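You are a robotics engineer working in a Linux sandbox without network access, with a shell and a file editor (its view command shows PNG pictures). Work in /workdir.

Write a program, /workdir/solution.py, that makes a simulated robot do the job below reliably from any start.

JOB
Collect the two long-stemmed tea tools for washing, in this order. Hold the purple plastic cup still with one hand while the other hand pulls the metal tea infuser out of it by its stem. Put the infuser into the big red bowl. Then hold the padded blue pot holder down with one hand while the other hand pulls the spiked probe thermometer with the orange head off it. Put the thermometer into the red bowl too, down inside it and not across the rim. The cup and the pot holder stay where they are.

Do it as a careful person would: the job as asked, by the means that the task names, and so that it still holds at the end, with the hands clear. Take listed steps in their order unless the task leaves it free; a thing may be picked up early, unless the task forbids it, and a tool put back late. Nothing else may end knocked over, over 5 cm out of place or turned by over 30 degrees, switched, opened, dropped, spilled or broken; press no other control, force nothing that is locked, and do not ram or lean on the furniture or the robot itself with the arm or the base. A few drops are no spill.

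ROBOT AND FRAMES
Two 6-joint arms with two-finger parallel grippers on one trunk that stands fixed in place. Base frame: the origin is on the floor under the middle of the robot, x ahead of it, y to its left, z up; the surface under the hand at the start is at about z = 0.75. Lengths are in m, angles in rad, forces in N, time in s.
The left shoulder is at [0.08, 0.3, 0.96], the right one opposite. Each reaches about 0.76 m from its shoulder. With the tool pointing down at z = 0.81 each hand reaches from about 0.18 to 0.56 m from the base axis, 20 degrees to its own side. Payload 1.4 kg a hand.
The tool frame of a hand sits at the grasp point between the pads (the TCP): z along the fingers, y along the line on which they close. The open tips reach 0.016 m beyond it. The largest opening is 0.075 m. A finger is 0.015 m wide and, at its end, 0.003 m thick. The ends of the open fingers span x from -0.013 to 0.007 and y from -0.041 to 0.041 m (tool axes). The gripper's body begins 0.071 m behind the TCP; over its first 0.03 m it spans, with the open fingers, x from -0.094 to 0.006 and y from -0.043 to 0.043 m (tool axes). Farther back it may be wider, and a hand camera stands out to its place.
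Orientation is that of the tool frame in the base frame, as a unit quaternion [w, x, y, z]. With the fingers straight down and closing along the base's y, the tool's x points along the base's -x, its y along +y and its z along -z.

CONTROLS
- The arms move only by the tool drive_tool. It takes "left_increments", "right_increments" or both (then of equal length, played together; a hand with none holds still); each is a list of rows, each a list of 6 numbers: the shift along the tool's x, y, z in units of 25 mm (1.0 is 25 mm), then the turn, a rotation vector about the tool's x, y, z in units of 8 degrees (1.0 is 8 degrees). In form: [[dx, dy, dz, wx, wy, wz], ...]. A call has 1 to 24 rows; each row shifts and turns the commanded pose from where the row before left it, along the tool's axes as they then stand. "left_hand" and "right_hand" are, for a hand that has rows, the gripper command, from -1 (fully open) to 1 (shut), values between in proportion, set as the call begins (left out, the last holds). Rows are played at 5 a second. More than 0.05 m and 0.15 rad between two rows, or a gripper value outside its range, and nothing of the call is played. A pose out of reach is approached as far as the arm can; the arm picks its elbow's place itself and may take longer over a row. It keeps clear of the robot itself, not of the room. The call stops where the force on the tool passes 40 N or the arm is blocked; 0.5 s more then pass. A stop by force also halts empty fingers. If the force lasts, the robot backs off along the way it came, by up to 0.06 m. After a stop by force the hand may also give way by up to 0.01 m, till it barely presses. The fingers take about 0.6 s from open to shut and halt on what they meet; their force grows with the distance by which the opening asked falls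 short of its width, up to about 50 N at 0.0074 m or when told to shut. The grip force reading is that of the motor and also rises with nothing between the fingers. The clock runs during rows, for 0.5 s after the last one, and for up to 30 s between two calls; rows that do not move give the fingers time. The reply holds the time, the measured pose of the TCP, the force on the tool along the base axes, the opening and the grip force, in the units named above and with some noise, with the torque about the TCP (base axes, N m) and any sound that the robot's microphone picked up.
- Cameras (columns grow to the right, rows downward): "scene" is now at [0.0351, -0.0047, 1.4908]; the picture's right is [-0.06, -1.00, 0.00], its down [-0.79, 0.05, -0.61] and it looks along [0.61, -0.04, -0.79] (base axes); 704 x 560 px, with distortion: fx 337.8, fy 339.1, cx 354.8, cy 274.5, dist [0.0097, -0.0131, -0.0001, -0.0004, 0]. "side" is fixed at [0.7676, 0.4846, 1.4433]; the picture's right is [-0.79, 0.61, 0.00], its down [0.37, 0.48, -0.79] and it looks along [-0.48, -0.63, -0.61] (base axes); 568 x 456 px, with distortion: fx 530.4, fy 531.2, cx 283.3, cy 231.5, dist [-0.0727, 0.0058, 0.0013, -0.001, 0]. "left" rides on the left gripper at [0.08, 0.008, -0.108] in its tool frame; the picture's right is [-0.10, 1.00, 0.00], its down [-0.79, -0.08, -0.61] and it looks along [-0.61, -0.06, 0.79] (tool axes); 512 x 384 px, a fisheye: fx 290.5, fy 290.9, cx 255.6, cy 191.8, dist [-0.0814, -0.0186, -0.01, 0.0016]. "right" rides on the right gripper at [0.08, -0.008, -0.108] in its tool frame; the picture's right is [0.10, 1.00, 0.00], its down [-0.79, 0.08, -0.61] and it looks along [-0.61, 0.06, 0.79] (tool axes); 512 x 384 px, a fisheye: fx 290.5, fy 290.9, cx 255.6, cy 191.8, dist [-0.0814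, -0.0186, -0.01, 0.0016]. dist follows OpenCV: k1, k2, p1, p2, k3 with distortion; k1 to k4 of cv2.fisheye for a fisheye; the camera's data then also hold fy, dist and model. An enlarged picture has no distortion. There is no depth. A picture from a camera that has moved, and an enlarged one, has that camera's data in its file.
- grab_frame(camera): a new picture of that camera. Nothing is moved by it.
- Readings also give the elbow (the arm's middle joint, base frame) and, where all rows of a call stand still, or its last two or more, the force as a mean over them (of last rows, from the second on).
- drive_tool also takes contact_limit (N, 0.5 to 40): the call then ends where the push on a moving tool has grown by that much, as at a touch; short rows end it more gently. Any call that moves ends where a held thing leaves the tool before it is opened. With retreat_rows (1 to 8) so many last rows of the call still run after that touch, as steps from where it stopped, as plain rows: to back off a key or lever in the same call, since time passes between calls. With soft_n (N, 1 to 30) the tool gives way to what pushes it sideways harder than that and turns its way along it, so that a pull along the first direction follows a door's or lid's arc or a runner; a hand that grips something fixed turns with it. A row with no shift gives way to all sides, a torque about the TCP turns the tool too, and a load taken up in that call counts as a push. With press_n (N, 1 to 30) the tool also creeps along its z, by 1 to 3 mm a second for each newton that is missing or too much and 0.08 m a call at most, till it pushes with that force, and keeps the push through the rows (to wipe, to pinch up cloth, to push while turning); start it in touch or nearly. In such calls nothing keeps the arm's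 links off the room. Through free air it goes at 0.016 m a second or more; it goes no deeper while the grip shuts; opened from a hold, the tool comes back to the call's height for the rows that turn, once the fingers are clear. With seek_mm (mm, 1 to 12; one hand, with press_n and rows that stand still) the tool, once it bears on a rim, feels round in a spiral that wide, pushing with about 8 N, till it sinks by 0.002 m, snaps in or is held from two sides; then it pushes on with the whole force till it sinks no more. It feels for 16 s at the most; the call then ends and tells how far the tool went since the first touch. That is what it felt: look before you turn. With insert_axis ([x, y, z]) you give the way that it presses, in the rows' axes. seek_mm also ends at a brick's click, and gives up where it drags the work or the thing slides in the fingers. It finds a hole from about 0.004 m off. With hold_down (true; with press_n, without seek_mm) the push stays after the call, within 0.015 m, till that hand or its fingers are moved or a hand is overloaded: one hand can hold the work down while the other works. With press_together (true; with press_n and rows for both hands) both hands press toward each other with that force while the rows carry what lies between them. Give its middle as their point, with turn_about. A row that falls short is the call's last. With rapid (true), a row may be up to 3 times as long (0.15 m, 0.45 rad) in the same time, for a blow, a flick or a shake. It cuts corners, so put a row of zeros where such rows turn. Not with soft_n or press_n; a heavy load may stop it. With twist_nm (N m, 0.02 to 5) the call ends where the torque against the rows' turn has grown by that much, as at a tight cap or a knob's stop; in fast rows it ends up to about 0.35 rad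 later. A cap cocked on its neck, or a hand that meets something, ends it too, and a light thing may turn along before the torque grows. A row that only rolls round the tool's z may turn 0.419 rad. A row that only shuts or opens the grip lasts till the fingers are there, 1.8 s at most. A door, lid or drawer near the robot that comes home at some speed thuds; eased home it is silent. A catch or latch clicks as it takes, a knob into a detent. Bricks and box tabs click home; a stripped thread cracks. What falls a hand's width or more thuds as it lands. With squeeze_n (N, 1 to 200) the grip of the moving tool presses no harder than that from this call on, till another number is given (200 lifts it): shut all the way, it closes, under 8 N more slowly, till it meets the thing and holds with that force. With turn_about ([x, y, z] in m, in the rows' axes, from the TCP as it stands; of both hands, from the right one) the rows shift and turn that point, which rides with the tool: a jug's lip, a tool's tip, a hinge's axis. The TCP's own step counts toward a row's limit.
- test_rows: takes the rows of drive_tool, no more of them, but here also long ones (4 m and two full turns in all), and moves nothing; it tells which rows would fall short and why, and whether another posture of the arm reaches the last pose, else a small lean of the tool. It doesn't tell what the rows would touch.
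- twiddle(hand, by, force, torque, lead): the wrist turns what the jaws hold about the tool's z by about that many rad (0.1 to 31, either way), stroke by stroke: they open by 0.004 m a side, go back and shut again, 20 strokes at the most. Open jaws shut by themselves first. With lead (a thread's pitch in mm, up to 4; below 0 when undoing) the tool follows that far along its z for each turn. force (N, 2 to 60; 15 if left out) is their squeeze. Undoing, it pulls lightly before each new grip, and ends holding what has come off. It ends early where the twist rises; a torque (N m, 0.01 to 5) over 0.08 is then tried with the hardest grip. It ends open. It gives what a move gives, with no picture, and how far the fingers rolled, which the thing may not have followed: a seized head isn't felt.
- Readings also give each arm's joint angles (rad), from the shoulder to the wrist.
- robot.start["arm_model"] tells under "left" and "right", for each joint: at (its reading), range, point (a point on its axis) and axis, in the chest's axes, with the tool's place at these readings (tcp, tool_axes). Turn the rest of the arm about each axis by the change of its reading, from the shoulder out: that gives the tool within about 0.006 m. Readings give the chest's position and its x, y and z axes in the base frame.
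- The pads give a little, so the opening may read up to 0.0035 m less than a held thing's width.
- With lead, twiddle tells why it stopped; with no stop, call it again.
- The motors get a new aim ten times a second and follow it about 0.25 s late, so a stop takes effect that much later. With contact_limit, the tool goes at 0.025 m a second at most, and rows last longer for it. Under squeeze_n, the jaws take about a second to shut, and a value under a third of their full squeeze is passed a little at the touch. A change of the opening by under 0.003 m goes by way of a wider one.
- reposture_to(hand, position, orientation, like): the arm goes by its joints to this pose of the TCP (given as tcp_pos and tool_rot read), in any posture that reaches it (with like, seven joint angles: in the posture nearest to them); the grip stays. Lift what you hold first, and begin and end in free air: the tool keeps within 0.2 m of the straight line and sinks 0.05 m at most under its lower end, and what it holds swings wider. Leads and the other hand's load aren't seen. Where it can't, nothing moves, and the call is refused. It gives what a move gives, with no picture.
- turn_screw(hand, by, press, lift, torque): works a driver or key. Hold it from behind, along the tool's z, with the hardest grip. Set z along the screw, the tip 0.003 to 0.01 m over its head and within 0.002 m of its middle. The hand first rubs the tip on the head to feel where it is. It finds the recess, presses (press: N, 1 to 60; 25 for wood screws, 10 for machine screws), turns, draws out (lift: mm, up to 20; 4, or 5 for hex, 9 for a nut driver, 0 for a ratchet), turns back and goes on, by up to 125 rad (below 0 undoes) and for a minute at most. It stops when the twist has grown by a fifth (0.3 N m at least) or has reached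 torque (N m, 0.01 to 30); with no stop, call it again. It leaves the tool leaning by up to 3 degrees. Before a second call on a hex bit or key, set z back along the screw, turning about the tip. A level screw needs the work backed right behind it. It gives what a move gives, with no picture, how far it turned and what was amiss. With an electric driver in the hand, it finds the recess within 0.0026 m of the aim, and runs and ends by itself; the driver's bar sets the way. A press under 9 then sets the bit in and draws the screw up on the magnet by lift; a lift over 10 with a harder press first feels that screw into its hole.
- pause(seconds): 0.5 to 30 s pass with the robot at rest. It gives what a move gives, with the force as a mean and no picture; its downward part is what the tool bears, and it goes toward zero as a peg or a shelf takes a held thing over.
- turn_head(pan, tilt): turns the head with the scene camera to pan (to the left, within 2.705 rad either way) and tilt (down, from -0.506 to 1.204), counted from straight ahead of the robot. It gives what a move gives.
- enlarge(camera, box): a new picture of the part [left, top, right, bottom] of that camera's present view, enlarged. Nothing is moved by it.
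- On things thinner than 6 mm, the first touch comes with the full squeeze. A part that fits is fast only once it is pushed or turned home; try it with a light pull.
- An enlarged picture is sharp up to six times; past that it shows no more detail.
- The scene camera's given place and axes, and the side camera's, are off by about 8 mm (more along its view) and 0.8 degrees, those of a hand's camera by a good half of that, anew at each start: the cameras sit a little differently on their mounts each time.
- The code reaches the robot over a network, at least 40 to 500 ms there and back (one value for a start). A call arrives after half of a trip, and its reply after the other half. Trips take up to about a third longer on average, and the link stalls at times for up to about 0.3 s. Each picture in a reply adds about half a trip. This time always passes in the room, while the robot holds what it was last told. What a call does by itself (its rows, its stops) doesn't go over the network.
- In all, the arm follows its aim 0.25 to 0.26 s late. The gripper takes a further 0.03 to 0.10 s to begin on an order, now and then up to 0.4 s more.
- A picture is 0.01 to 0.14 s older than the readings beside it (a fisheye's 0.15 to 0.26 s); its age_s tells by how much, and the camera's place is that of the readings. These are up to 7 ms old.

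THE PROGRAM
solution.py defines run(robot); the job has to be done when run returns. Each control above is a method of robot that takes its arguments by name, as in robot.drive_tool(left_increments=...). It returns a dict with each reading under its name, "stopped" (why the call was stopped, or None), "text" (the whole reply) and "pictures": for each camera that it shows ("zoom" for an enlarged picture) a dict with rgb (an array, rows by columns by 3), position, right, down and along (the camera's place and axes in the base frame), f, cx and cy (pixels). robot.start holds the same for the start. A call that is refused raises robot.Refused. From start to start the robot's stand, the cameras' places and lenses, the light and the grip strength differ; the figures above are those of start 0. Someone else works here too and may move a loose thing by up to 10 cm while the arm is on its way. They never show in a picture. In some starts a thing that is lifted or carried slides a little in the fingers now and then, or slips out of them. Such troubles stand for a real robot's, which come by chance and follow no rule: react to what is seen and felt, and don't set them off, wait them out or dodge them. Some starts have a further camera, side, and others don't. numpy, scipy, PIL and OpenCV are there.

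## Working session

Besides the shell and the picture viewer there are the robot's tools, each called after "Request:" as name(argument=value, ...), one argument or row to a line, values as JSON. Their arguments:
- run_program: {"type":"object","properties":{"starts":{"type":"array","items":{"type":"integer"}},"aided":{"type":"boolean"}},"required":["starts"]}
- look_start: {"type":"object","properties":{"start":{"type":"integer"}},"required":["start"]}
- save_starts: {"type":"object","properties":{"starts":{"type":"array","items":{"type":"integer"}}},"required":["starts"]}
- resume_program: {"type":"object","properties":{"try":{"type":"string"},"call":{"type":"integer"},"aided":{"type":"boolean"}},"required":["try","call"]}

Start 0 reads:
t: 0.0
left_tcp_pos: [0.3985, 0.3038, 0.8857]
left_tool_rot: [0.004, -0.001, 1.0, 0.004]
left_ft_force: [0.2, 0.0, 0.6]
left_ft_torque: [-0.01, -0.04, 0.01]
left_gripper_width: 0.0751
left_grip_force: 0.0
left_joint angles: [-0.005, 0.464, 0.0, 1.627, 1.044, 1.58, -0.003]
left_elbow: [0.1981, 0.301, 1.1959]
right_tcp_pos: [0.3971, -0.3002, 0.8843]
right_tool_rot: [0.0, -0.001, 1.0, 0.004]
right_ft_force: [0.3, 0.0, 1.0]
right_ft_torque: [0.0, 0.01, 0.02]
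right_gripper_width: 0.0751
right_grip_force: 0.0
right_joint angles: [-0.003, 0.468, 0.0, 1.628, 1.045, 1.562, -0.005]
right_elbow: [0.1988, -0.3001, 1.1961]
chest position: [0.0001, 0.0002, 0.96]
chest axes: [[1.0, 0.0, 0.0], [0.0, 1.0, 0.0], [0.0, 0.0, 1.0]]
head pan, tilt: [-0.058, 0.913]
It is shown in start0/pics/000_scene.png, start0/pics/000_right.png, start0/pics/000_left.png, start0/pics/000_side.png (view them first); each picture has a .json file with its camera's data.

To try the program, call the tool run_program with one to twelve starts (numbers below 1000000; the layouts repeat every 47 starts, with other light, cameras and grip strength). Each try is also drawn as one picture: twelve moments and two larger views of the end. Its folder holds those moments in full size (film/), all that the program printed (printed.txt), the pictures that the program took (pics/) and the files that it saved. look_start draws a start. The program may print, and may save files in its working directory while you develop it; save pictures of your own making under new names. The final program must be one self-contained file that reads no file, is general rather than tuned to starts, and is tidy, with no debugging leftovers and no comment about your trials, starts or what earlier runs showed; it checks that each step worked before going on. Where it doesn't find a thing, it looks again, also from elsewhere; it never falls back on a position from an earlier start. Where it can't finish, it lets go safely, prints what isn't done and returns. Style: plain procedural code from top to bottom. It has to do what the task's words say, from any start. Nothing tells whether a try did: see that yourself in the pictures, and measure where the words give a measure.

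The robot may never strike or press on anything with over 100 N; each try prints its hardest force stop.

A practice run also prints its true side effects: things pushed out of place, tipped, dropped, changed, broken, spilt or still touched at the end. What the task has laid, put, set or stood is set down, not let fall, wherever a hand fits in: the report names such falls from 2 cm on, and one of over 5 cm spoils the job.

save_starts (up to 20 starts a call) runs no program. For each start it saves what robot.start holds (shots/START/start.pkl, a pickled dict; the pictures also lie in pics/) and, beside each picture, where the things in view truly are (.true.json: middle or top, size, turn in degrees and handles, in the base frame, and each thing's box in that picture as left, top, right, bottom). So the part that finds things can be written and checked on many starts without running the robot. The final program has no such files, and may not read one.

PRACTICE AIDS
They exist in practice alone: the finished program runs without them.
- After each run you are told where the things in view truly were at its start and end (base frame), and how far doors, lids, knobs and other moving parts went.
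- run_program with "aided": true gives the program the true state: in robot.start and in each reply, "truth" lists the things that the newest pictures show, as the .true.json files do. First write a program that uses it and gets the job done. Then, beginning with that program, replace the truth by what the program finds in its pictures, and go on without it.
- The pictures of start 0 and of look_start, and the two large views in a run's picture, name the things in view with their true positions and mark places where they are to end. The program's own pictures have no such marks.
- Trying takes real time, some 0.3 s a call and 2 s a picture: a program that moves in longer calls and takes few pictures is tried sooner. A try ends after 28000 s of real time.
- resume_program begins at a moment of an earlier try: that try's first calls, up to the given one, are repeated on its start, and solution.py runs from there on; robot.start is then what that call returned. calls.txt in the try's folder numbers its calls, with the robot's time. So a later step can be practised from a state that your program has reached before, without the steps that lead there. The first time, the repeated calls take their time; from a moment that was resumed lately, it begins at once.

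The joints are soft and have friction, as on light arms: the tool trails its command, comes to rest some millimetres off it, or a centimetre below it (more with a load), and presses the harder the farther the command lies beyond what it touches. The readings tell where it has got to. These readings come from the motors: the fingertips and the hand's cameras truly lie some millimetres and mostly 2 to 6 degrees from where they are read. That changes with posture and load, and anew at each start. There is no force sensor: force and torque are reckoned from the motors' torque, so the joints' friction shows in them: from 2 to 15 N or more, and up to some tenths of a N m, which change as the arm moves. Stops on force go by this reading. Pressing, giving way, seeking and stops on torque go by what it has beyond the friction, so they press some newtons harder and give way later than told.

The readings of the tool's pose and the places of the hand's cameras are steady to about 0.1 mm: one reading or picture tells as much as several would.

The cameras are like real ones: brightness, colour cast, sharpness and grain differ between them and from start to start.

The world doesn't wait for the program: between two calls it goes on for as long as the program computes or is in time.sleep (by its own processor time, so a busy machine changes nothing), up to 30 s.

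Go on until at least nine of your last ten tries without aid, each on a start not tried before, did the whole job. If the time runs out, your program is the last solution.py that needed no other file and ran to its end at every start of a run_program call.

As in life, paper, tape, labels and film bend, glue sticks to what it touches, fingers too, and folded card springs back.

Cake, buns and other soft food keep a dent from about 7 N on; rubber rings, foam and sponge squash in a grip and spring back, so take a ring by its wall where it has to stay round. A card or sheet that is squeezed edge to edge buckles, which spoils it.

```bash
cd /workdir; ls -laR . | head -50; cat start0/pics/*.json; nproc; free -g; python3 -c "import sys; print(sys.version)"; pip list 2>/dev/null
```

```text
.:
total 16
drwxr-xr-x  4 agent agent 4096 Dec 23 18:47 .
drwxr-xr-x 22 root  root  4096 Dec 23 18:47 ..
drwxr-xr-x  2 agent agent 4096 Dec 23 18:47 pics
drwxr-xr-x  3 agent agent 4096 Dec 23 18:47 start0

./pics:
total 8
drwxr-xr-x 2 agent agent 4096 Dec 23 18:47 .
drwxr-xr-x 4 agent agent 4096 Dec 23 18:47 ..

./start0:
total 12
drwxr-xr-x 3 agent agent 4096 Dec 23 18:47 .
drwxr-xr-x 4 agent agent 4096 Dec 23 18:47 ..
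drwxr-xr-x 2 agent agent 4096 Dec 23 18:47 pics

./start0/pics:
total 1504
drwxr-xr-x 2 agent agent   4096 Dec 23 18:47 .
drwxr-xr-x 3 agent agent   4096 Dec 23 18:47 ..
-rw-r--r-- 1 agent agent    275 Jan  1  1970 000_left.json
-rw-r--r-- 1 agent agent 284870 Jan  1  1970 000_left.png
-rw-r--r-- 1 agent agent    272 Jan  1  1970 000_right.json
-rw-r--r-- 1 agent agent 299728 Jan  1  1970 000_right.png
-rw-r--r-- 1 agent agent    278 Jan  1  1970 000_scene.json
-rw-r--r-- 1 agent agent 516160 Jan  1  1970 000_scene.png
-rw-r--r-- 1 agent agent    274 Jan  1  1970 000_side.json
-rw-r--r-- 1 agent agent 403454 Jan  1  1970 000_side.png
{"position": [0.3178, 0.3105, 0.9929], "right": [0.0953, 0.9954, 0.0103], "down": [0.7831, -0.0814, 0.6165], "along": [0.6145, -0.0507, -0.7873], "f": 290.5, "cx": 255.6, "cy": 191.8, "fy": 290.9, "dist": [-0.0814, -0.0186, -0.01, 0.0016], "model": "fisheye", "age_s": 0.237}{"position": [0.3174, -0.3092, 0.992], "right": [-0.1004, 0.9949, 0.0088], "down": [0.7869, 0.074, 0.6127], "along": [0.6089, 0.0685, -0.7903], "f": 290.5, "cx": 255.6, "cy": 191.8, "fy": 290.9, "dist": [-0.0814, -0.0186, -0.01, 0.0016], "model": "fisheye", "age_s": 0.19}{"position": [0.0351, -0.0047, 1.4908], "right": [-0.0576, -0.9983, 0.0], "down": [-0.7895, 0.0455, -0.612], "along": [0.611, -0.0352, -0.7908], "f": 337.8, "cx": 354.8, "cy": 274.5, "fy": 339.1, "dist": [0.0097, -0.0131, -0.0001, -0.0004, 0], "model": "radial", "age_s": 0.038}{"position": [0.7676, 0.4846, 1.4433], "right": [-0.7933, 0.6088, 0.0], "down": [0.371, 0.4834, -0.7929], "along": [-0.4828, -0.629, -0.6093], "f": 530.4, "cx": 283.3, "cy": 231.5, "fy": 531.2, "dist": [-0.0727, 0.0058, 0.0013, -0.001, 0], "model": "radial", "age_s": 0.031}2
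               total        used        free      shared  buff/cache   available
Mem:               3           0           3           0           0           3
Swap:              0           0           0
3.13.15 (main, Aug  5 2026, 12:25:43) [GCC 15.3.0]
```

View /workdir/start0/pics/000_scene.png

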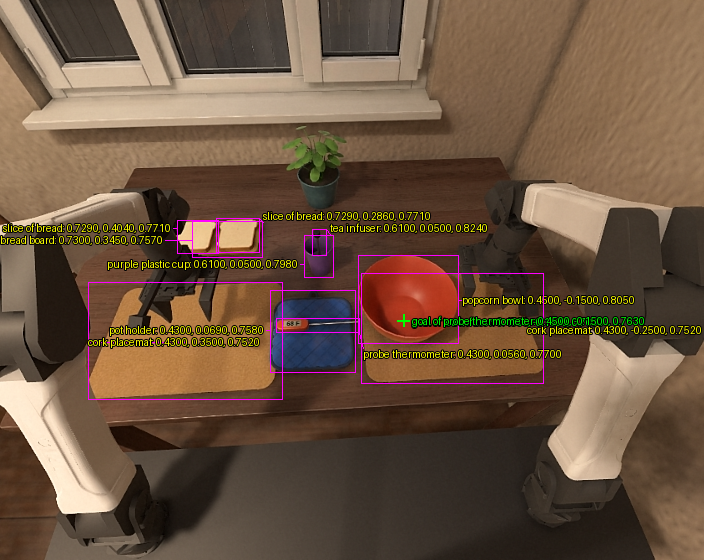

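View /workdir/start0/pics/000_right.png

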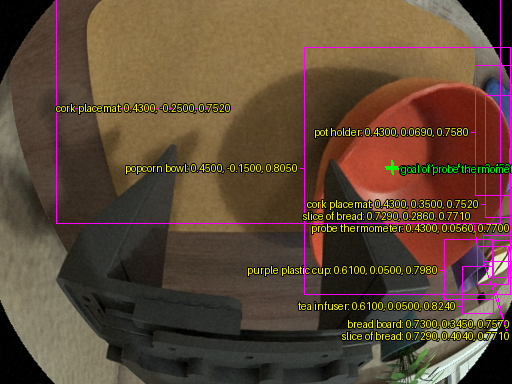

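View /workdir/start0/pics/000_left.png

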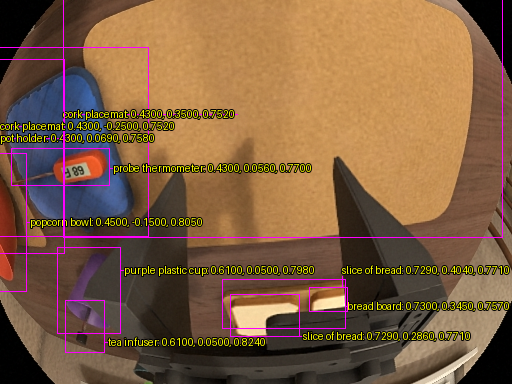

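View /workdir/start0/pics/000_side.png

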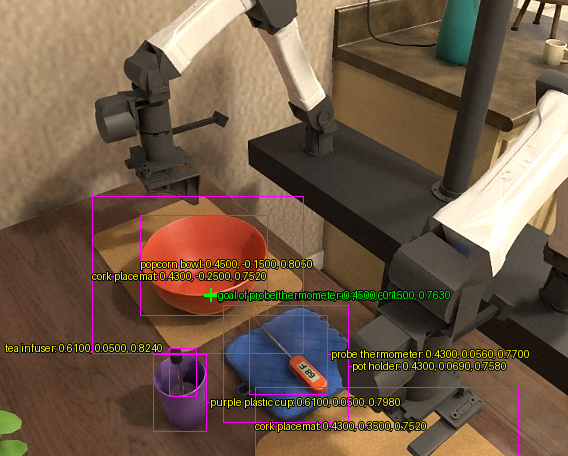

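Request:
save_starts(
  starts=[0,1,2,3,4,5,6,7,8,9,10,11,12,13,14,15,16,17,18,19],
)

```text
shots/0: start.pkl, pics/000_scene.true.json, pics/000_right.true.json, pics/000_left.true.json, pics/000_side.true.json
shots/1: start.pkl, pics/000_scene.true.json, pics/000_right.true.json, pics/000_left.true.json, pics/000_side.true.json
shots/2: start.pkl, pics/000_scene.true.json, pics/000_right.true.json, pics/000_left.true.json, pics/000_side.true.json
shots/3: start.pkl, pics/000_scene.true.json, pics/000_right.true.json, pics/000_left.true.json, pics/000_side.true.json
shots/4: start.pkl, pics/000_scene.true.json, pics/000_right.true.json, pics/000_left.true.json, pics/000_side.true.json
shots/5: start.pkl, pics/000_scene.true.json, pics/000_right.true.json, pics/000_left.true.json, pics/000_side.true.json
shots/6: start.pkl, pics/000_scene.true.json, pics/000_right.true.json, pics/000_left.true.json, pics/000_side.true.json
shots/7: start.pkl, pics/000_scene.true.json, pics/000_right.true.json, pics/000_left.true.json, pics/000_side.true.json
shots/8: start.pkl, pics/000_scene.true.json, pics/000_right.true.json, pics/000_left.true.json, pics/000_side.true.json
shots/9: start.pkl, pics/000_scene.true.json, pics/000_right.true.json, pics/000_left.true.json, pics/000_side.true.json
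shots/10: start.pkl, pics/000_scene.true.json, pics/000_right.true.json, pics/000_left.true.json, pics/000_side.true.json
shots/11: start.pkl, pics/000_scene.true.json, pics/000_right.true.json, pics/000_left.true.json, pics/000_side.true.json
shots/12: start.pkl, pics/000_scene.true.json, pics/000_right.true.json, pics/000_left.true.json, pics/000_side.true.json
shots/13: start.pkl, pics/000_scene.true.json, pics/000_right.true.json, pics/000_left.true.json, pics/000_side.true.json
shots/14: start.pkl, pics/000_scene.true.json, pics/000_right.true.json, pics/000_left.true.json, pics/000_side.true.json
shots/15: start.pkl, pics/000_scene.true.json, pics/000_right.true.json, pics/000_left.true.json, pics/000_side.true.json
shots/16: start.pkl, pics/000_scene.true.json, pics/000_right.true.json, pics/000_left.true.json, pics/000_side.true.json
shots/17: start.pkl, pics/000_scene.true.json, pics/000_right.true.json, pics/000_left.true.json, pics/000_side.true.json
shots/18: start.pkl, pics/000_scene.true.json, pics/000_right.true.json, pics/000_left.true.json, pics/000_side.true.json
shots/19: start.pkl, pics/000_scene.true.json, pics/000_right.true.json, pics/000_left.true.json, pics/000_side.true.json
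```

```bash
cd /workdir; ls shots shots/0 shots/0/pics; cat shots/0/pics/*scene.true.json; python3 -c "
import pickle
d=pickle.load(open('shots/0/start.pkl','rb'))
for k,v in d.items():
    if k!='pictures': print(k, repr(v))
for k,v in d['pictures'].items():
    print(k,{a:(b if a!='rgb' else b.shape) for a,b in v.items()})
import numpy, scipy, cv2, PIL
print(numpy.__version__, scipy.__version__, cv2.__version__, PIL.__version__)
"
```

```text
shots:
0
1
10
11
12
13
14
15
16
17
18
19
2
3
4
5
6
7
8
9

shots/0:
pics
start.pkl

shots/0/pics:
000_left.json
000_left.png
000_left.true.json
000_right.json
000_right.png
000_right.true.json
000_scene.json
000_scene.png
000_scene.true.json
000_side.json
000_side.png
000_side.true.json
{"time_s": 0.0, "things": [{"name": "purple plastic cup", "centre": [0.61, 0.05, 0.798], "size": [0.072, 0.072, 0.095], "yaw": -90.0, "tilt": 0, "foot_top_z": [0.75, 0.845], "box": [304, 235, 333, 277]}, {"name": "tea infuser", "centre": [0.61, 0.05, 0.824], "size": [0.04, 0.039, 0.14], "yaw": -90.0, "tilt": 0, "foot_top_z": [0.754, 0.894], "box": [312, 229, 326, 255]}, {"name": "popcorn bowl", "top": [0.45, -0.15, 0.76], "size": [0.09, 0.09], "yaw": -90.0}, {"name": "pot holder", "centre": [0.43, 0.069, 0.758], "size": [0.182, 0.201, 0.012], "yaw": -90.0, "tilt": 1, "foot_top_z": [0.75, 0.765], "box": [270, 290, 355, 372]}, {"name": "probe thermometer", "centre": [0.43, 0.056, 0.77], "size": [0.192, 0.028, 0.016], "yaw": -90.0, "tilt": 0, "foot_top_z": [0.762, 0.779], "box": [276, 318, 359, 332]}, {"name": "popcorn bowl", "centre": [0.45, -0.15, 0.805], "size": [0.22, 0.22, 0.101], "yaw": -90.0, "tilt": 0, "foot_top_z": [0.754, 0.855], "box": [358, 255, 458, 343]}, {"name": "cork placemat", "centre": [0.43, 0.35, 0.752], "size": [0.4, 0.28, 0.004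], "yaw": -90.0, "tilt": 0, "foot_top_z": [0.75, 0.754], "box": [88, 282, 282, 399]}, {"name": "cork placemat", "centre": [0.43, -0.25, 0.752], "size": [0.4, 0.28, 0.004], "yaw": -90.0, "tilt": 0, "foot_top_z": [0.75, 0.754], "box": [361, 273, 543, 383]}, {"name": "slice of bread", "centre": [0.729, 0.286, 0.771], "corners": [[0.775, 0.235, 0.774], [0.778, 0.333, 0.771], [0.676, 0.329, 0.775], [0.678, 0.24, 0.774]], "top_z": 0.777, "box": [216, 218, 259, 252]}, {"name": "bread board", "centre": [0.73, 0.345, 0.757], "size": [0.24, 0.125, 0.014], "yaw": -90.0, "tilt": 0, "foot_top_z": [0.75, 0.764], "box": [192, 221, 262, 257]}, {"name": "slice of bread", "centre": [0.729, 0.404, 0.771], "corners": [[0.775, 0.353, 0.774], [0.778, 0.451, 0.771], [0.676, 0.447, 0.775], [0.678, 0.358, 0.774]], "top_z": 0.777, "box": [177, 220, 218, 253]}]}stopped None
text 't: 0.0\nleft_tcp_pos: [0.3985, 0.3038, 0.8857]\nleft_tool_rot: [0.004, -0.001, 1.0, 0.004]\nleft_ft_force: [0.2, 0.0, 0.6]\nleft_ft_torque: [-0.01, -0.04, 0.01]\nleft_gripper_width: 0.0751\nleft_grip_force: 0.0\nleft_joint angles: [-0.005, 0.464, 0.0, 1.627, 1.044, 1.58, -0.003]\nleft_elbow: [0.1981, 0.301, 1.1959]\nright_tcp_pos: [0.3971, -0.3002, 0.8843]\nright_tool_rot: [0.0, -0.001, 1.0, 0.004]\nright_ft_force: [0.3, 0.0, 1.0]\nright_ft_torque: [0.0, 0.01, 0.02]\nright_gripper_width: 0.0751\nright_grip_force: 0.0\nright_joint angles: [-0.003, 0.468, 0.0, 1.628, 1.045, 1.562, -0.005]\nright_elbow: [0.1988, -0.3001, 1.1961]\nchest position: [0.0001, 0.0002, 0.96]\nchest axes: [[1.0, 0.0, 0.0], [0.0, 1.0, 0.0], [0.0, 0.0, 1.0]]\nhead pan, tilt: [-0.058, 0.913]'
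t 0.0
left_tcp_pos [0.3985, 0.3038, 0.8857]
left_tool_rot [0.004, -0.001, 1.0, 0.004]
left_ft_force [0.2, 0.0, 0.6]
left_ft_torque [-0.01, -0.04, 0.01]
left_gripper_width 0.0751
left_grip_force 0.0
left_joint angles [-0.005, 0.464, 0.0, 1.627, 1.044, 1.58, -0.003]
left_elbow [0.1981, 0.301, 1.1959]
right_tcp_pos [0.3971, -0.3002, 0.8843]
right_tool_rot [0.0, -0.001, 1.0, 0.004]
right_ft_force [0.3, 0.0, 1.0]
right_ft_torque [0.0, 0.01, 0.02]
right_gripper_width 0.0751
right_grip_force 0.0
right_joint angles [-0.003, 0.468, 0.0, 1.628, 1.045, 1.562, -0.005]
right_elbow [0.1988, -0.3001, 1.1961]
chest position [0.0001, 0.0002, 0.96]
chest axes [[1.0, 0.0, 0.0], [0.0, 1.0, 0.0], [0.0, 0.0, 1.0]]
head pan, tilt [-0.058, 0.913]
arm_model {'left': {'at': [-0.00593, 0.46461, 0.0, 1.62647, 1.04301, 1.5797, -0.00419], 'range': [[-2.58309, 3.01942], [-1.53589, 2.05949], [0.0, 0.0], [0.03491, 3.05433], [-1.53589, 1.53589], [0.03491, 3.10669], [-2.05949, 2.05949]], 'point': [[0.06, 0.3, -0.0409], [0.08, 0.3001, 0.0], [0.08, 0.3001, 0.0], [0.1983, 0.3008, 0.236], [0.4407, 0.3022, 0.1663], [0.4808, 0.3025, 0.0926], [0.4415, 0.3026, 0.057]], 'axis': [[0.0, 0.0, -1.0], [-0.0059, 1.0, 0.0], [0.0, 0.0, 0.0], [-0.0059, 1.0, 0.0], [-0.0059, 1.0, 0.0], [1.0, 0.0059, 0.0074], [-0.0073, -0.0089, 0.9999]], 'slides': [False, False, False, False, False, False, False], 'tcp': [0.3985, 0.3037, -0.0743], 'tool_axes': [[-1.0, -0.0018, -0.0073], [-0.0018, 1.0, 0.0089], [0.0073, 0.0089, -0.9999]]}, 'right': {'at': [-0.00367, 0.46722, 0.0, 1.62926, 1.04475, 1.56242, -0.00611], 'range': [[-2.58309, 3.01942], [-1.53589, 2.05949], [0.0, 0.0], [0.03491, 3.05433], [-1.53589, 1.53589], [0.03491, 3.10669], [-2.05949, 2.05949]], 'point': [[0.06, -0.3, -0.0409], [0.08, -0.3, 0.0], [0.08, -0.3, 0.0], [0.1989, -0.3005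, 0.2357], [0.4409, -0.3014, 0.1647], [0.4805, -0.3015, 0.0907], [0.441, -0.3011, 0.0554]], 'axis': [[0.0, 0.0, 1.0], [0.0037, 1.0, 0.0], [0.0, 0.0, 0.0], [0.0037, 1.0, 0.0], [0.0037, 1.0, 0.0], [-1.0, 0.0037, -0.0005], [0.0005, 0.0083, -1.0]], 'slides': [False, False, False, False, False, False, False], 'tcp': [0.3971, -0.3001, -0.0756], 'tool_axes': [[-1.0, -0.0024, -0.0005], [-0.0024, 1.0, 0.0083], [0.0005, 0.0083, -1.0]]}}
scene {'position': array([ 0.0351, -0.0047,  1.4908]), 'right': array([-0.0576, -0.9983,  0.    ]), 'down': array([-0.7895,  0.0455, -0.612 ]), 'along': array([ 0.611 , -0.0352, -0.7908]), 'f': 337.8, 'cx': 354.8, 'cy': 274.5, 'fy': 339.1, 'dist': array([ 0.0097, -0.0131, -0.0001, -0.0004,  0.    ]), 'model': 'radial', 'age_s': 0.038, 'rgb': (560, 704, 3)}
right {'position': array([ 0.3174, -0.3092,  0.992 ]), 'right': array([-0.1004,  0.9949,  0.0088]), 'down': array([0.7869, 0.074 , 0.6127]), 'along': array([ 0.6089,  0.0685, -0.7903]), 'f': 290.5, 'cx': 255.6, 'cy': 191.8, 'fy': 290.9, 'dist': array([-0.0814, -0.0186, -0.01  ,  0.0016]), 'model': 'fisheye', 'age_s': 0.19, 'rgb': (384, 512, 3)}
left {'position': array([0.3178, 0.3105, 0.9929]), 'right': array([0.0953, 0.9954, 0.0103]), 'down': array([ 0.7831, -0.0814,  0.6165]), 'along': array([ 0.6145, -0.0507, -0.7873]), 'f': 290.5, 'cx': 255.6, 'cy': 191.8, 'fy': 290.9, 'dist': array([-0.0814, -0.0186, -0.01  ,  0.0016]), 'model': 'fisheye', 'age_s': 0.237, 'rgb': (384, 512, 3)}
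side {'position': array([0.7676, 0.4846, 1.4433]), 'right': array([-0.7933,  0.6088,  0.    ]), 'down': array([ 0.371 ,  0.4834, -0.7929]), 'along': array([-0.4828, -0.629 , -0.6093]), 'f': 530.4, 'cx': 283.3, 'cy': 231.5, 'fy': 531.2, 'dist': array([-0.0727,  0.0058,  0.0013, -0.001 ,  0.    ]), 'model': 'radial', 'age_s': 0.031, 'rgb': (456, 568, 3)}
2.3.5 1.16.1 4.12.0 12.3.0
```

```bash
cd /workdir; mkdir -p dev; cat > dev/summ.py <<'E'
import json,pickle,sys,glob,os
import numpy as np
ss=sorted(int(os.path.basename(p)) for p in glob.glob('shots/*'))
for s in ss:
    if len(sys.argv)>1 and s<int(sys.argv[1]): continue
    t=json.load(open(f'shots/{s}/pics/000_scene.true.json'))['things']
    d=pickle.load(open(f'shots/{s}/start.pkl','rb'))
    print('==',s,list(d['pictures']),d['head pan, tilt'],d['pictures']['scene']['position'],d['left_tcp_pos'],d['right_tcp_pos'])
    o=[]
    for x in t:
        if 'centre' in x and any(k in x['name'] for k in ['purple','infuser','bowl','pot holder','thermom']):
            print('   ',x['name'],x['centre'],x.get('size'),x.get('yaw'),x.get('tilt'),x.get('foot_top_z'))
        elif 'centre' in x: o.append((x['name'],x['centre'][:2]))
    print('      others',o)
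E
python3 dev/summ.py
python3 - <<'E'
import pickle,numpy as np
from PIL import Image,ImageDraw
for k in range(2):
    W=Image.new('RGB',(4*480,3*330))
    for i in range(12):
        s=k*12+i
        if s>19: break
        d=pickle.load(open(f'shots/{s}/start.pkl','rb'))
        im=Image.fromarray(d['pictures']['scene']['rgb']).crop((112,110,592,440))
        ImageDraw.Draw(im).text((5,5),str(s),fill='yellow')
        W.paste(im,((i%4)*480,(i//4)*330))
    W.save(f'dev/m{k}.png')
E
```

```text
== 0 ['scene', 'right', 'left', 'side'] [-0.058, 0.913] [ 0.0351 -0.0047  1.4908] [0.3985, 0.3038, 0.8857] [0.3971, -0.3002, 0.8843]
    purple plastic cup [0.61, 0.05, 0.798] [0.072, 0.072, 0.095] -90.0 0 [0.75, 0.845]
    tea infuser [0.61, 0.05, 0.824] [0.04, 0.039, 0.14] -90.0 0 [0.754, 0.894]
    pot holder [0.43, 0.069, 0.758] [0.182, 0.201, 0.012] -90.0 1 [0.75, 0.765]
    probe thermometer [0.43, 0.056, 0.77] [0.192, 0.028, 0.016] -90.0 0 [0.762, 0.779]
    popcorn bowl [0.45, -0.15, 0.805] [0.22, 0.22, 0.101] -90.0 0 [0.754, 0.855]
      others [('cork placemat', [0.43, 0.35]), ('cork placemat', [0.43, -0.25]), ('slice of bread', [0.729, 0.286]), ('bread board', [0.73, 0.345]), ('slice of bread', [0.729, 0.404])]
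== 1 ['scene', 'right', 'left', 'side'] [-0.098, 0.846] [ 0.0389 -0.0083  1.4963] [0.3976, 0.3027, 0.8861] [0.3987, -0.3008, 0.8848]
    purple plastic cup [0.66, 0.15, 0.798] [0.072, 0.072, 0.095] -90.0 0 [0.75, 0.845]
    tea infuser [0.66, 0.15, 0.824] [0.04, 0.039, 0.14] -90.0 0 [0.754, 0.894]
    pot holder [0.48, 0.169, 0.758] [0.182, 0.201, 0.012] -90.0 1 [0.75, 0.765]
    probe thermometer [0.48, 0.156, 0.77] [0.192, 0.028, 0.016] -90.0 0 [0.762, 0.779]
    popcorn bowl [0.5, -0.05, 0.805] [0.22, 0.22, 0.101] -90.0 0 [0.754, 0.855]
      others [('cork placemat', [0.48, 0.45]), ('cork placemat', [0.48, -0.15]), ('slice of bread', [0.779, 0.386]), ('bread board', [0.78, 0.445]), ('slice of bread', [0.779, 0.504])]
== 2 ['scene', 'right', 'left', 'side'] [0.105, 1.009] [0.0283 0.0079 1.4833] [0.3977, 0.3004, 0.8852] [0.3979, -0.301, 0.8847]
    purple plastic cup [0.61, 0.15, 0.798] [0.072, 0.072, 0.095] -90.0 0 [0.75, 0.845]
    tea infuser [0.61, 0.15, 0.824] [0.04, 0.039, 0.14] -90.0 0 [0.754, 0.894]
    pot holder [0.43, 0.169, 0.758] [0.182, 0.201, 0.012] -90.0 1 [0.75, 0.765]
    probe thermometer [0.43, 0.156, 0.77] [0.192, 0.028, 0.016] -90.0 0 [0.762, 0.779]
    popcorn bowl [0.45, -0.05, 0.805] [0.22, 0.22, 0.101] -90.0 0 [0.754, 0.855]
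      others [('cork placemat', [0.43, 0.45]), ('cork placemat', [0.43, -0.15]), ('slice of bread', [0.729, 0.386]), ('bread board', [0.73, 0.445]), ('slice of bread', [0.729, 0.504])]
== 3 ['scene', 'right', 'left', 'side'] [0.15, 1.068] [0.0235 0.0106 1.479 ] [0.3971, 0.2998, 0.8935] [0.4015, -0.3028, 0.89]
    purple plastic cup [0.66, 0.1, 0.798] [0.072, 0.072, 0.095] -90.0 0 [0.75, 0.845]
    tea infuser [0.66, 0.1, 0.824] [0.04, 0.039, 0.14] -90.0 0 [0.754, 0.894]
    pot holder [0.48, 0.119, 0.758] [0.182, 0.201, 0.012] -90.0 1 [0.75, 0.765]
    probe thermometer [0.48, 0.106, 0.77] [0.192, 0.028, 0.016] -90.0 0 [0.762, 0.779]
    popcorn bowl [0.5, -0.1, 0.805] [0.22, 0.22, 0.101] -90.0 0 [0.754, 0.855]
      others [('cork placemat', [0.48, -0.2]), ('cork placemat', [0.48, 0.4]), ('slice of bread', [0.779, 0.336]), ('bread board', [0.78, 0.395]), ('slice of bread', [0.779, 0.454])]
== 4 ['scene', 'right', 'left', 'side'] [-0.147, 1.134] [ 0.0184 -0.0096  1.4745] [0.3968, 0.2996, 0.8844] [0.3958, -0.3005, 0.8845]
    purple plastic cup [0.61, 0.1, 0.798] [0.072, 0.072, 0.095] -90.0 0 [0.75, 0.845]
    tea infuser [0.61, 0.1, 0.824] [0.04, 0.039, 0.14] -90.0 0 [0.754, 0.894]
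    pot holder [0.43, 0.119, 0.758] [0.182, 0.201, 0.012] -90.0 1 [0.75, 0.765]
    probe thermometer [0.43, 0.106, 0.77] [0.192, 0.028, 0.016] -90.0 0 [0.762, 0.779]
    popcorn bowl [0.45, -0.1, 0.805] [0.22, 0.22, 0.101] -90.0 0 [0.754, 0.855]
      others [('cork placemat', [0.43, -0.2]), ('cork placemat', [0.43, 0.4]), ('slice of bread', [0.729, 0.336]), ('bread board', [0.73, 0.395]), ('slice of bread', [0.729, 0.454])]
== 5 ['scene', 'right', 'left', 'side'] [-0.232, 0.958] [ 0.0301 -0.018   1.4871] [0.397, 0.3001, 0.8859] [0.3979, -0.3027, 0.8846]
    purple plastic cup [0.61, 0.05, 0.798] [0.072, 0.072, 0.095] -90.0 0 [0.75, 0.845]
    tea infuser [0.61, 0.05, 0.824] [0.04, 0.039, 0.14] -90.0 0 [0.754, 0.894]
    pot holder [0.43, 0.069, 0.758] [0.182, 0.201, 0.012] -90.0 1 [0.75, 0.765]
    probe thermometer [0.43, 0.056, 0.77] [0.192, 0.028, 0.016] -90.0 0 [0.762, 0.779]
    popcorn bowl [0.45, -0.15, 0.805] [0.22, 0.22, 0.101] -90.0 0 [0.754, 0.855]
      others [('cork placemat', [0.43, -0.25]), ('cork placemat', [0.43, 0.35]), ('slice of bread', [0.729, 0.286]), ('bread board', [0.73, 0.345]), ('slice of bread', [0.729, 0.404])]
== 6 ['scene', 'right', 'left', 'side'] [0.335, 1.091] [0.0188 0.0225 1.4775] [0.3981, 0.3001, 0.8853] [0.3973, -0.3022, 0.8846]
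    purple plastic cup [0.66, 0.15, 0.798] [0.072, 0.072, 0.095] -90.0 0 [0.75, 0.845]
    tea infuser [0.66, 0.15, 0.824] [0.04, 0.039, 0.14] -90.0 0 [0.754, 0.894]
    pot holder [0.48, 0.169, 0.758] [0.182, 0.201, 0.012] -90.0 1 [0.75, 0.765]
    probe thermometer [0.48, 0.156, 0.77] [0.192, 0.028, 0.016] -90.0 0 [0.762, 0.779]
    popcorn bowl [0.5, -0.05, 0.805] [0.22, 0.22, 0.101] -90.0 0 [0.754, 0.855]
      others [('cork placemat', [0.48, 0.45]), ('cork placemat', [0.48, -0.15]), ('slice of bread', [0.779, 0.386]), ('bread board', [0.78, 0.445]), ('slice of bread', [0.779, 0.504])]
== 7 ['scene', 'right', 'left', 'side'] [-0.094, 1.098] [ 0.0218 -0.0064  1.477 ] [0.3972, 0.2991, 0.8849] [0.3978, -0.3002, 0.8842]
    purple plastic cup [0.61, 0.15, 0.798] [0.072, 0.072, 0.095] -90.0 0 [0.75, 0.845]
    tea infuser [0.61, 0.15, 0.824] [0.04, 0.039, 0.14] -90.0 0 [0.754, 0.894]
    pot holder [0.43, 0.169, 0.758] [0.182, 0.201, 0.012] -90.0 1 [0.75, 0.765]
    probe thermometer [0.43, 0.156, 0.77] [0.192, 0.028, 0.016] -90.0 0 [0.762, 0.779]
    popcorn bowl [0.45, -0.05, 0.805] [0.22, 0.22, 0.101] -90.0 0 [0.754, 0.855]
      others [('cork placemat', [0.43, -0.15]), ('cork placemat', [0.43, 0.45]), ('slice of bread', [0.729, 0.386]), ('bread board', [0.73, 0.445]), ('slice of bread', [0.729, 0.504])]
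== 8 ['scene', 'right', 'left', 'side'] [-0.232, 0.843] [ 0.0372 -0.0196  1.4967] [0.3982, 0.2969, 0.8848] [0.3964, -0.2998, 0.8846]
    purple plastic cup [0.66, 0.1, 0.798] [0.072, 0.072, 0.095] -90.0 0 [0.75, 0.845]
    tea infuser [0.66, 0.1, 0.824] [0.04, 0.039, 0.14] -90.0 0 [0.754, 0.894]
    pot holder [0.48, 0.119, 0.758] [0.182, 0.201, 0.012] -90.0 1 [0.75, 0.765]
    probe thermometer [0.48, 0.106, 0.77] [0.192, 0.028, 0.016] -90.0 0 [0.762, 0.779]
    popcorn bowl [0.5, -0.1, 0.805] [0.22, 0.22, 0.101] -90.0 0 [0.754, 0.855]
      others [('cork placemat', [0.48, -0.2]), ('cork placemat', [0.48, 0.4]), ('slice of bread', [0.779, 0.336]), ('bread board', [0.78, 0.395]), ('slice of bread', [0.779, 0.454])]
== 9 ['scene', 'right', 'left', 'side'] [0.068, 0.904] [0.0356 0.0055 1.4914] [0.3933, 0.2967, 0.8909] [0.3973, -0.3032, 0.8844]
    purple plastic cup [0.61, 0.1, 0.798] [0.072, 0.072, 0.095] -90.0 0 [0.75, 0.845]
    tea infuser [0.61, 0.1, 0.824] [0.04, 0.039, 0.14] -90.0 0 [0.754, 0.894]
    pot holder [0.43, 0.119, 0.758] [0.182, 0.201, 0.012] -90.0 1 [0.75, 0.765]
    probe thermometer [0.43, 0.106, 0.77] [0.192, 0.028, 0.016] -90.0 0 [0.762, 0.779]
    popcorn bowl [0.45, -0.1, 0.805] [0.22, 0.22, 0.101] -90.0 0 [0.754, 0.855]
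      others [('cork placemat', [0.43, -0.2]), ('cork placemat', [0.43, 0.4]), ('slice of bread', [0.729, 0.336]), ('bread board', [0.73, 0.395]), ('slice of bread', [0.729, 0.454])]
== 10 ['scene', 'right', 'left', 'side'] [0.195, 1.002] [0.0278 0.0145 1.4839] [0.3975, 0.3018, 0.8857] [0.3982, -0.2997, 0.8845]
    purple plastic cup [0.61, 0.05, 0.798] [0.072, 0.072, 0.095] -90.0 0 [0.75, 0.845]
    tea infuser [0.61, 0.05, 0.824] [0.04, 0.039, 0.14] -90.0 0 [0.754, 0.894]
    pot holder [0.43, 0.069, 0.758] [0.182, 0.201, 0.012] -90.0 1 [0.75, 0.765]
    probe thermometer [0.43, 0.056, 0.77] [0.192, 0.028, 0.016] -90.0 0 [0.762, 0.779]
    popcorn bowl [0.45, -0.15, 0.805] [0.22, 0.22, 0.101] -90.0 0 [0.754, 0.855]
      others [('cork placemat', [0.43, -0.25]), ('cork placemat', [0.43, 0.35]), ('slice of bread', [0.729, 0.286]), ('bread board', [0.73, 0.345]), ('slice of bread', [0.729, 0.404])]
== 11 ['scene', 'right', 'left', 'side'] [0.239, 0.895] [0.0339 0.0194 1.4922] [0.3986, 0.3026, 0.8857] [0.3957, -0.2994, 0.8845]
    purple plastic cup [0.66, 0.15, 0.798] [0.072, 0.072, 0.095] -90.0 0 [0.75, 0.845]
    tea infuser [0.66, 0.15, 0.824] [0.04, 0.039, 0.14] -90.0 0 [0.754, 0.894]
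    pot holder [0.48, 0.169, 0.758] [0.182, 0.201, 0.012] -90.0 1 [0.75, 0.765]
    probe thermometer [0.48, 0.156, 0.77] [0.192, 0.028, 0.016] -90.0 0 [0.762, 0.779]
    popcorn bowl [0.5, -0.05, 0.805] [0.22, 0.22, 0.101] -90.0 0 [0.754, 0.855]
      others [('cork placemat', [0.48, 0.45]), ('cork placemat', [0.48, -0.15]), ('slice of bread', [0.779, 0.386]), ('bread board', [0.78, 0.445]), ('slice of bread', [0.779, 0.504])]
== 12 ['scene', 'right', 'left', 'side'] [0.351, 0.977] [0.0262 0.0264 1.4857] [0.3981, 0.3005, 0.8852] [0.3963, -0.2998, 0.8841]
    purple plastic cup [0.61, 0.15, 0.798] [0.072, 0.072, 0.095] -90.0 0 [0.75, 0.845]
    tea infuser [0.61, 0.15, 0.824] [0.04, 0.039, 0.14] -90.0 0 [0.754, 0.894]
    pot holder [0.43, 0.169, 0.758] [0.182, 0.201, 0.012] -90.0 1 [0.75, 0.765]
    probe thermometer [0.43, 0.156, 0.77] [0.192, 0.028, 0.016] -90.0 0 [0.762, 0.779]
    popcorn bowl [0.45, -0.05, 0.805] [0.22, 0.22, 0.101] -90.0 0 [0.754, 0.855]
      others [('cork placemat', [0.43, -0.15]), ('cork placemat', [0.43, 0.45]), ('slice of bread', [0.729, 0.386]), ('bread board', [0.73, 0.445]), ('slice of bread', [0.729, 0.504])]
== 13 ['scene', 'right', 'left', 'side'] [0.054, 0.888] [0.0366 0.0045 1.4928] [0.3982, 0.2991, 0.8856] [0.3978, -0.3013, 0.8844]
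    purple plastic cup [0.66, 0.1, 0.798] [0.072, 0.072, 0.095] -90.0 0 [0.75, 0.845]
    tea infuser [0.66, 0.1, 0.824] [0.04, 0.039, 0.14] -90.0 0 [0.754, 0.894]
    pot holder [0.48, 0.119, 0.758] [0.182, 0.201, 0.012] -90.0 1 [0.75, 0.765]
    probe thermometer [0.48, 0.106, 0.77] [0.192, 0.028, 0.016] -90.0 0 [0.762, 0.779]
    popcorn bowl [0.5, -0.1, 0.805] [0.22, 0.22, 0.101] -90.0 0 [0.754, 0.855]
      others [('cork placemat', [0.48, -0.2]), ('cork placemat', [0.48, 0.4]), ('slice of bread', [0.779, 0.336]), ('bread board', [0.78, 0.395]), ('slice of bread', [0.779, 0.454])]
== 14 ['scene', 'right', 'left', 'side'] [0.105, 0.979] [0.0303 0.008  1.4855] [0.3986, 0.3006, 0.8856] [0.3986, -0.2999, 0.8844]
    purple plastic cup [0.61, 0.1, 0.798] [0.072, 0.072, 0.095] -90.0 0 [0.75, 0.845]
    tea infuser [0.61, 0.1, 0.824] [0.04, 0.039, 0.14] -90.0 0 [0.754, 0.894]
    pot holder [0.43, 0.119, 0.758] [0.182, 0.201, 0.012] -90.0 1 [0.75, 0.765]
    probe thermometer [0.43, 0.106, 0.77] [0.192, 0.028, 0.016] -90.0 0 [0.762, 0.779]
    popcorn bowl [0.45, -0.1, 0.805] [0.22, 0.22, 0.101] -90.0 0 [0.754, 0.855]
      others [('cork placemat', [0.43, -0.2]), ('cork placemat', [0.43, 0.4]), ('slice of bread', [0.729, 0.336]), ('bread board', [0.73, 0.395]), ('slice of bread', [0.729, 0.454])]
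== 15 ['scene', 'right', 'left', 'side'] [-0.354, 1.03] [ 0.0226 -0.0254  1.4818] [0.3976, 0.3008, 0.8853] [0.3967, -0.301, 0.8843]
    purple plastic cup [0.61, 0.05, 0.798] [0.072, 0.072, 0.095] -90.0 0 [0.75, 0.845]
    tea infuser [0.61, 0.05, 0.824] [0.04, 0.039, 0.14] -90.0 0 [0.754, 0.894]
    pot holder [0.43, 0.069, 0.758] [0.182, 0.201, 0.012] -90.0 1 [0.75, 0.765]
    probe thermometer [0.43, 0.056, 0.77] [0.192, 0.028, 0.016] -90.0 0 [0.762, 0.779]
    popcorn bowl [0.45, -0.15, 0.805] [0.22, 0.22, 0.101] -90.0 0 [0.754, 0.855]
      others [('cork placemat', [0.43, -0.25]), ('cork placemat', [0.43, 0.35]), ('slice of bread', [0.729, 0.286]), ('bread board', [0.73, 0.345]), ('slice of bread', [0.729, 0.404])]
== 16 ['scene', 'right', 'left', 'side'] [-0.253, 1.162] [ 0.0149 -0.0157  1.4727] [0.399, 0.2971, 0.8853] [0.3974, -0.3004, 0.8848]
    purple plastic cup [0.66, 0.15, 0.798] [0.072, 0.072, 0.095] -90.0 0 [0.75, 0.845]
    tea infuser [0.66, 0.15, 0.824] [0.04, 0.039, 0.14] -90.0 0 [0.754, 0.894]
    pot holder [0.48, 0.169, 0.758] [0.182, 0.201, 0.012] -90.0 1 [0.75, 0.765]
    probe thermometer [0.48, 0.156, 0.77] [0.192, 0.028, 0.016] -90.0 0 [0.762, 0.779]
    popcorn bowl [0.5, -0.05, 0.805] [0.22, 0.22, 0.101] -90.0 0 [0.754, 0.855]
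      others [('cork placemat', [0.48, -0.15]), ('cork placemat', [0.48, 0.45]), ('slice of bread', [0.779, 0.386]), ('bread board', [0.78, 0.445]), ('slice of bread', [0.779, 0.504])]
== 17 ['scene', 'right', 'left', 'side'] [0.307, 1.049] [0.0223 0.0217 1.4803] [0.3967, 0.3006, 0.8853] [0.3979, -0.3, 0.8847]
    purple plastic cup [0.61, 0.15, 0.798] [0.072, 0.072, 0.095] -90.0 0 [0.75, 0.845]
    tea infuser [0.61, 0.15, 0.824] [0.04, 0.039, 0.14] -90.0 0 [0.754, 0.894]
    pot holder [0.43, 0.169, 0.758] [0.182, 0.201, 0.012] -90.0 1 [0.75, 0.765]
    probe thermometer [0.43, 0.156, 0.77] [0.192, 0.028, 0.016] -90.0 0 [0.762, 0.779]
    popcorn bowl [0.45, -0.05, 0.805] [0.22, 0.22, 0.101] -90.0 0 [0.754, 0.855]
      others [('cork placemat', [0.43, -0.15]), ('cork placemat', [0.43, 0.45]), ('slice of bread', [0.729, 0.386]), ('bread board', [0.73, 0.445]), ('slice of bread', [0.729, 0.504])]
== 18 ['scene', 'right', 'left', 'side'] [-0.204, 1.063] [ 0.0233 -0.0144  1.4794] [0.3978, 0.3026, 0.8857] [0.3968, -0.3028, 0.8848]
    purple plastic cup [0.66, 0.1, 0.798] [0.072, 0.072, 0.095] -90.0 0 [0.75, 0.845]
    tea infuser [0.66, 0.1, 0.824] [0.04, 0.039, 0.14] -90.0 0 [0.754, 0.894]
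    pot holder [0.48, 0.119, 0.758] [0.182, 0.201, 0.012] -90.0 1 [0.75, 0.765]
    probe thermometer [0.48, 0.106, 0.77] [0.192, 0.028, 0.016] -90.0 0 [0.762, 0.779]
    popcorn bowl [0.5, -0.1, 0.805] [0.22, 0.22, 0.101] -90.0 0 [0.754, 0.855]
      others [('cork placemat', [0.48, 0.4]), ('cork placemat', [0.48, -0.2]), ('slice of bread', [0.779, 0.336]), ('bread board', [0.78, 0.395]), ('slice of bread', [0.779, 0.454])]
== 19 ['scene', 'right', 'left', 'side'] [-0.159, 1.166] [ 0.0157 -0.0099  1.4726] [0.3969, 0.2991, 0.8852] [0.3984, -0.3028, 0.8844]
    purple plastic cup [0.61, 0.1, 0.798] [0.072, 0.072, 0.095] -90.0 0 [0.75, 0.845]
    tea infuser [0.61, 0.1, 0.824] [0.04, 0.039, 0.14] -90.0 0 [0.754, 0.894]
    pot holder [0.43, 0.119, 0.758] [0.182, 0.201, 0.012] -90.0 1 [0.75, 0.765]
    probe thermometer [0.43, 0.106, 0.77] [0.192, 0.028, 0.016] -90.0 0 [0.762, 0.779]
    popcorn bowl [0.45, -0.1, 0.805] [0.22, 0.22, 0.101] -90.0 0 [0.754, 0.855]
      others [('cork placemat', [0.43, 0.4]), ('cork placemat', [0.43, -0.2]), ('slice of bread', [0.729, 0.336]), ('bread board', [0.73, 0.395]), ('slice of bread', [0.729, 0.454])]
```

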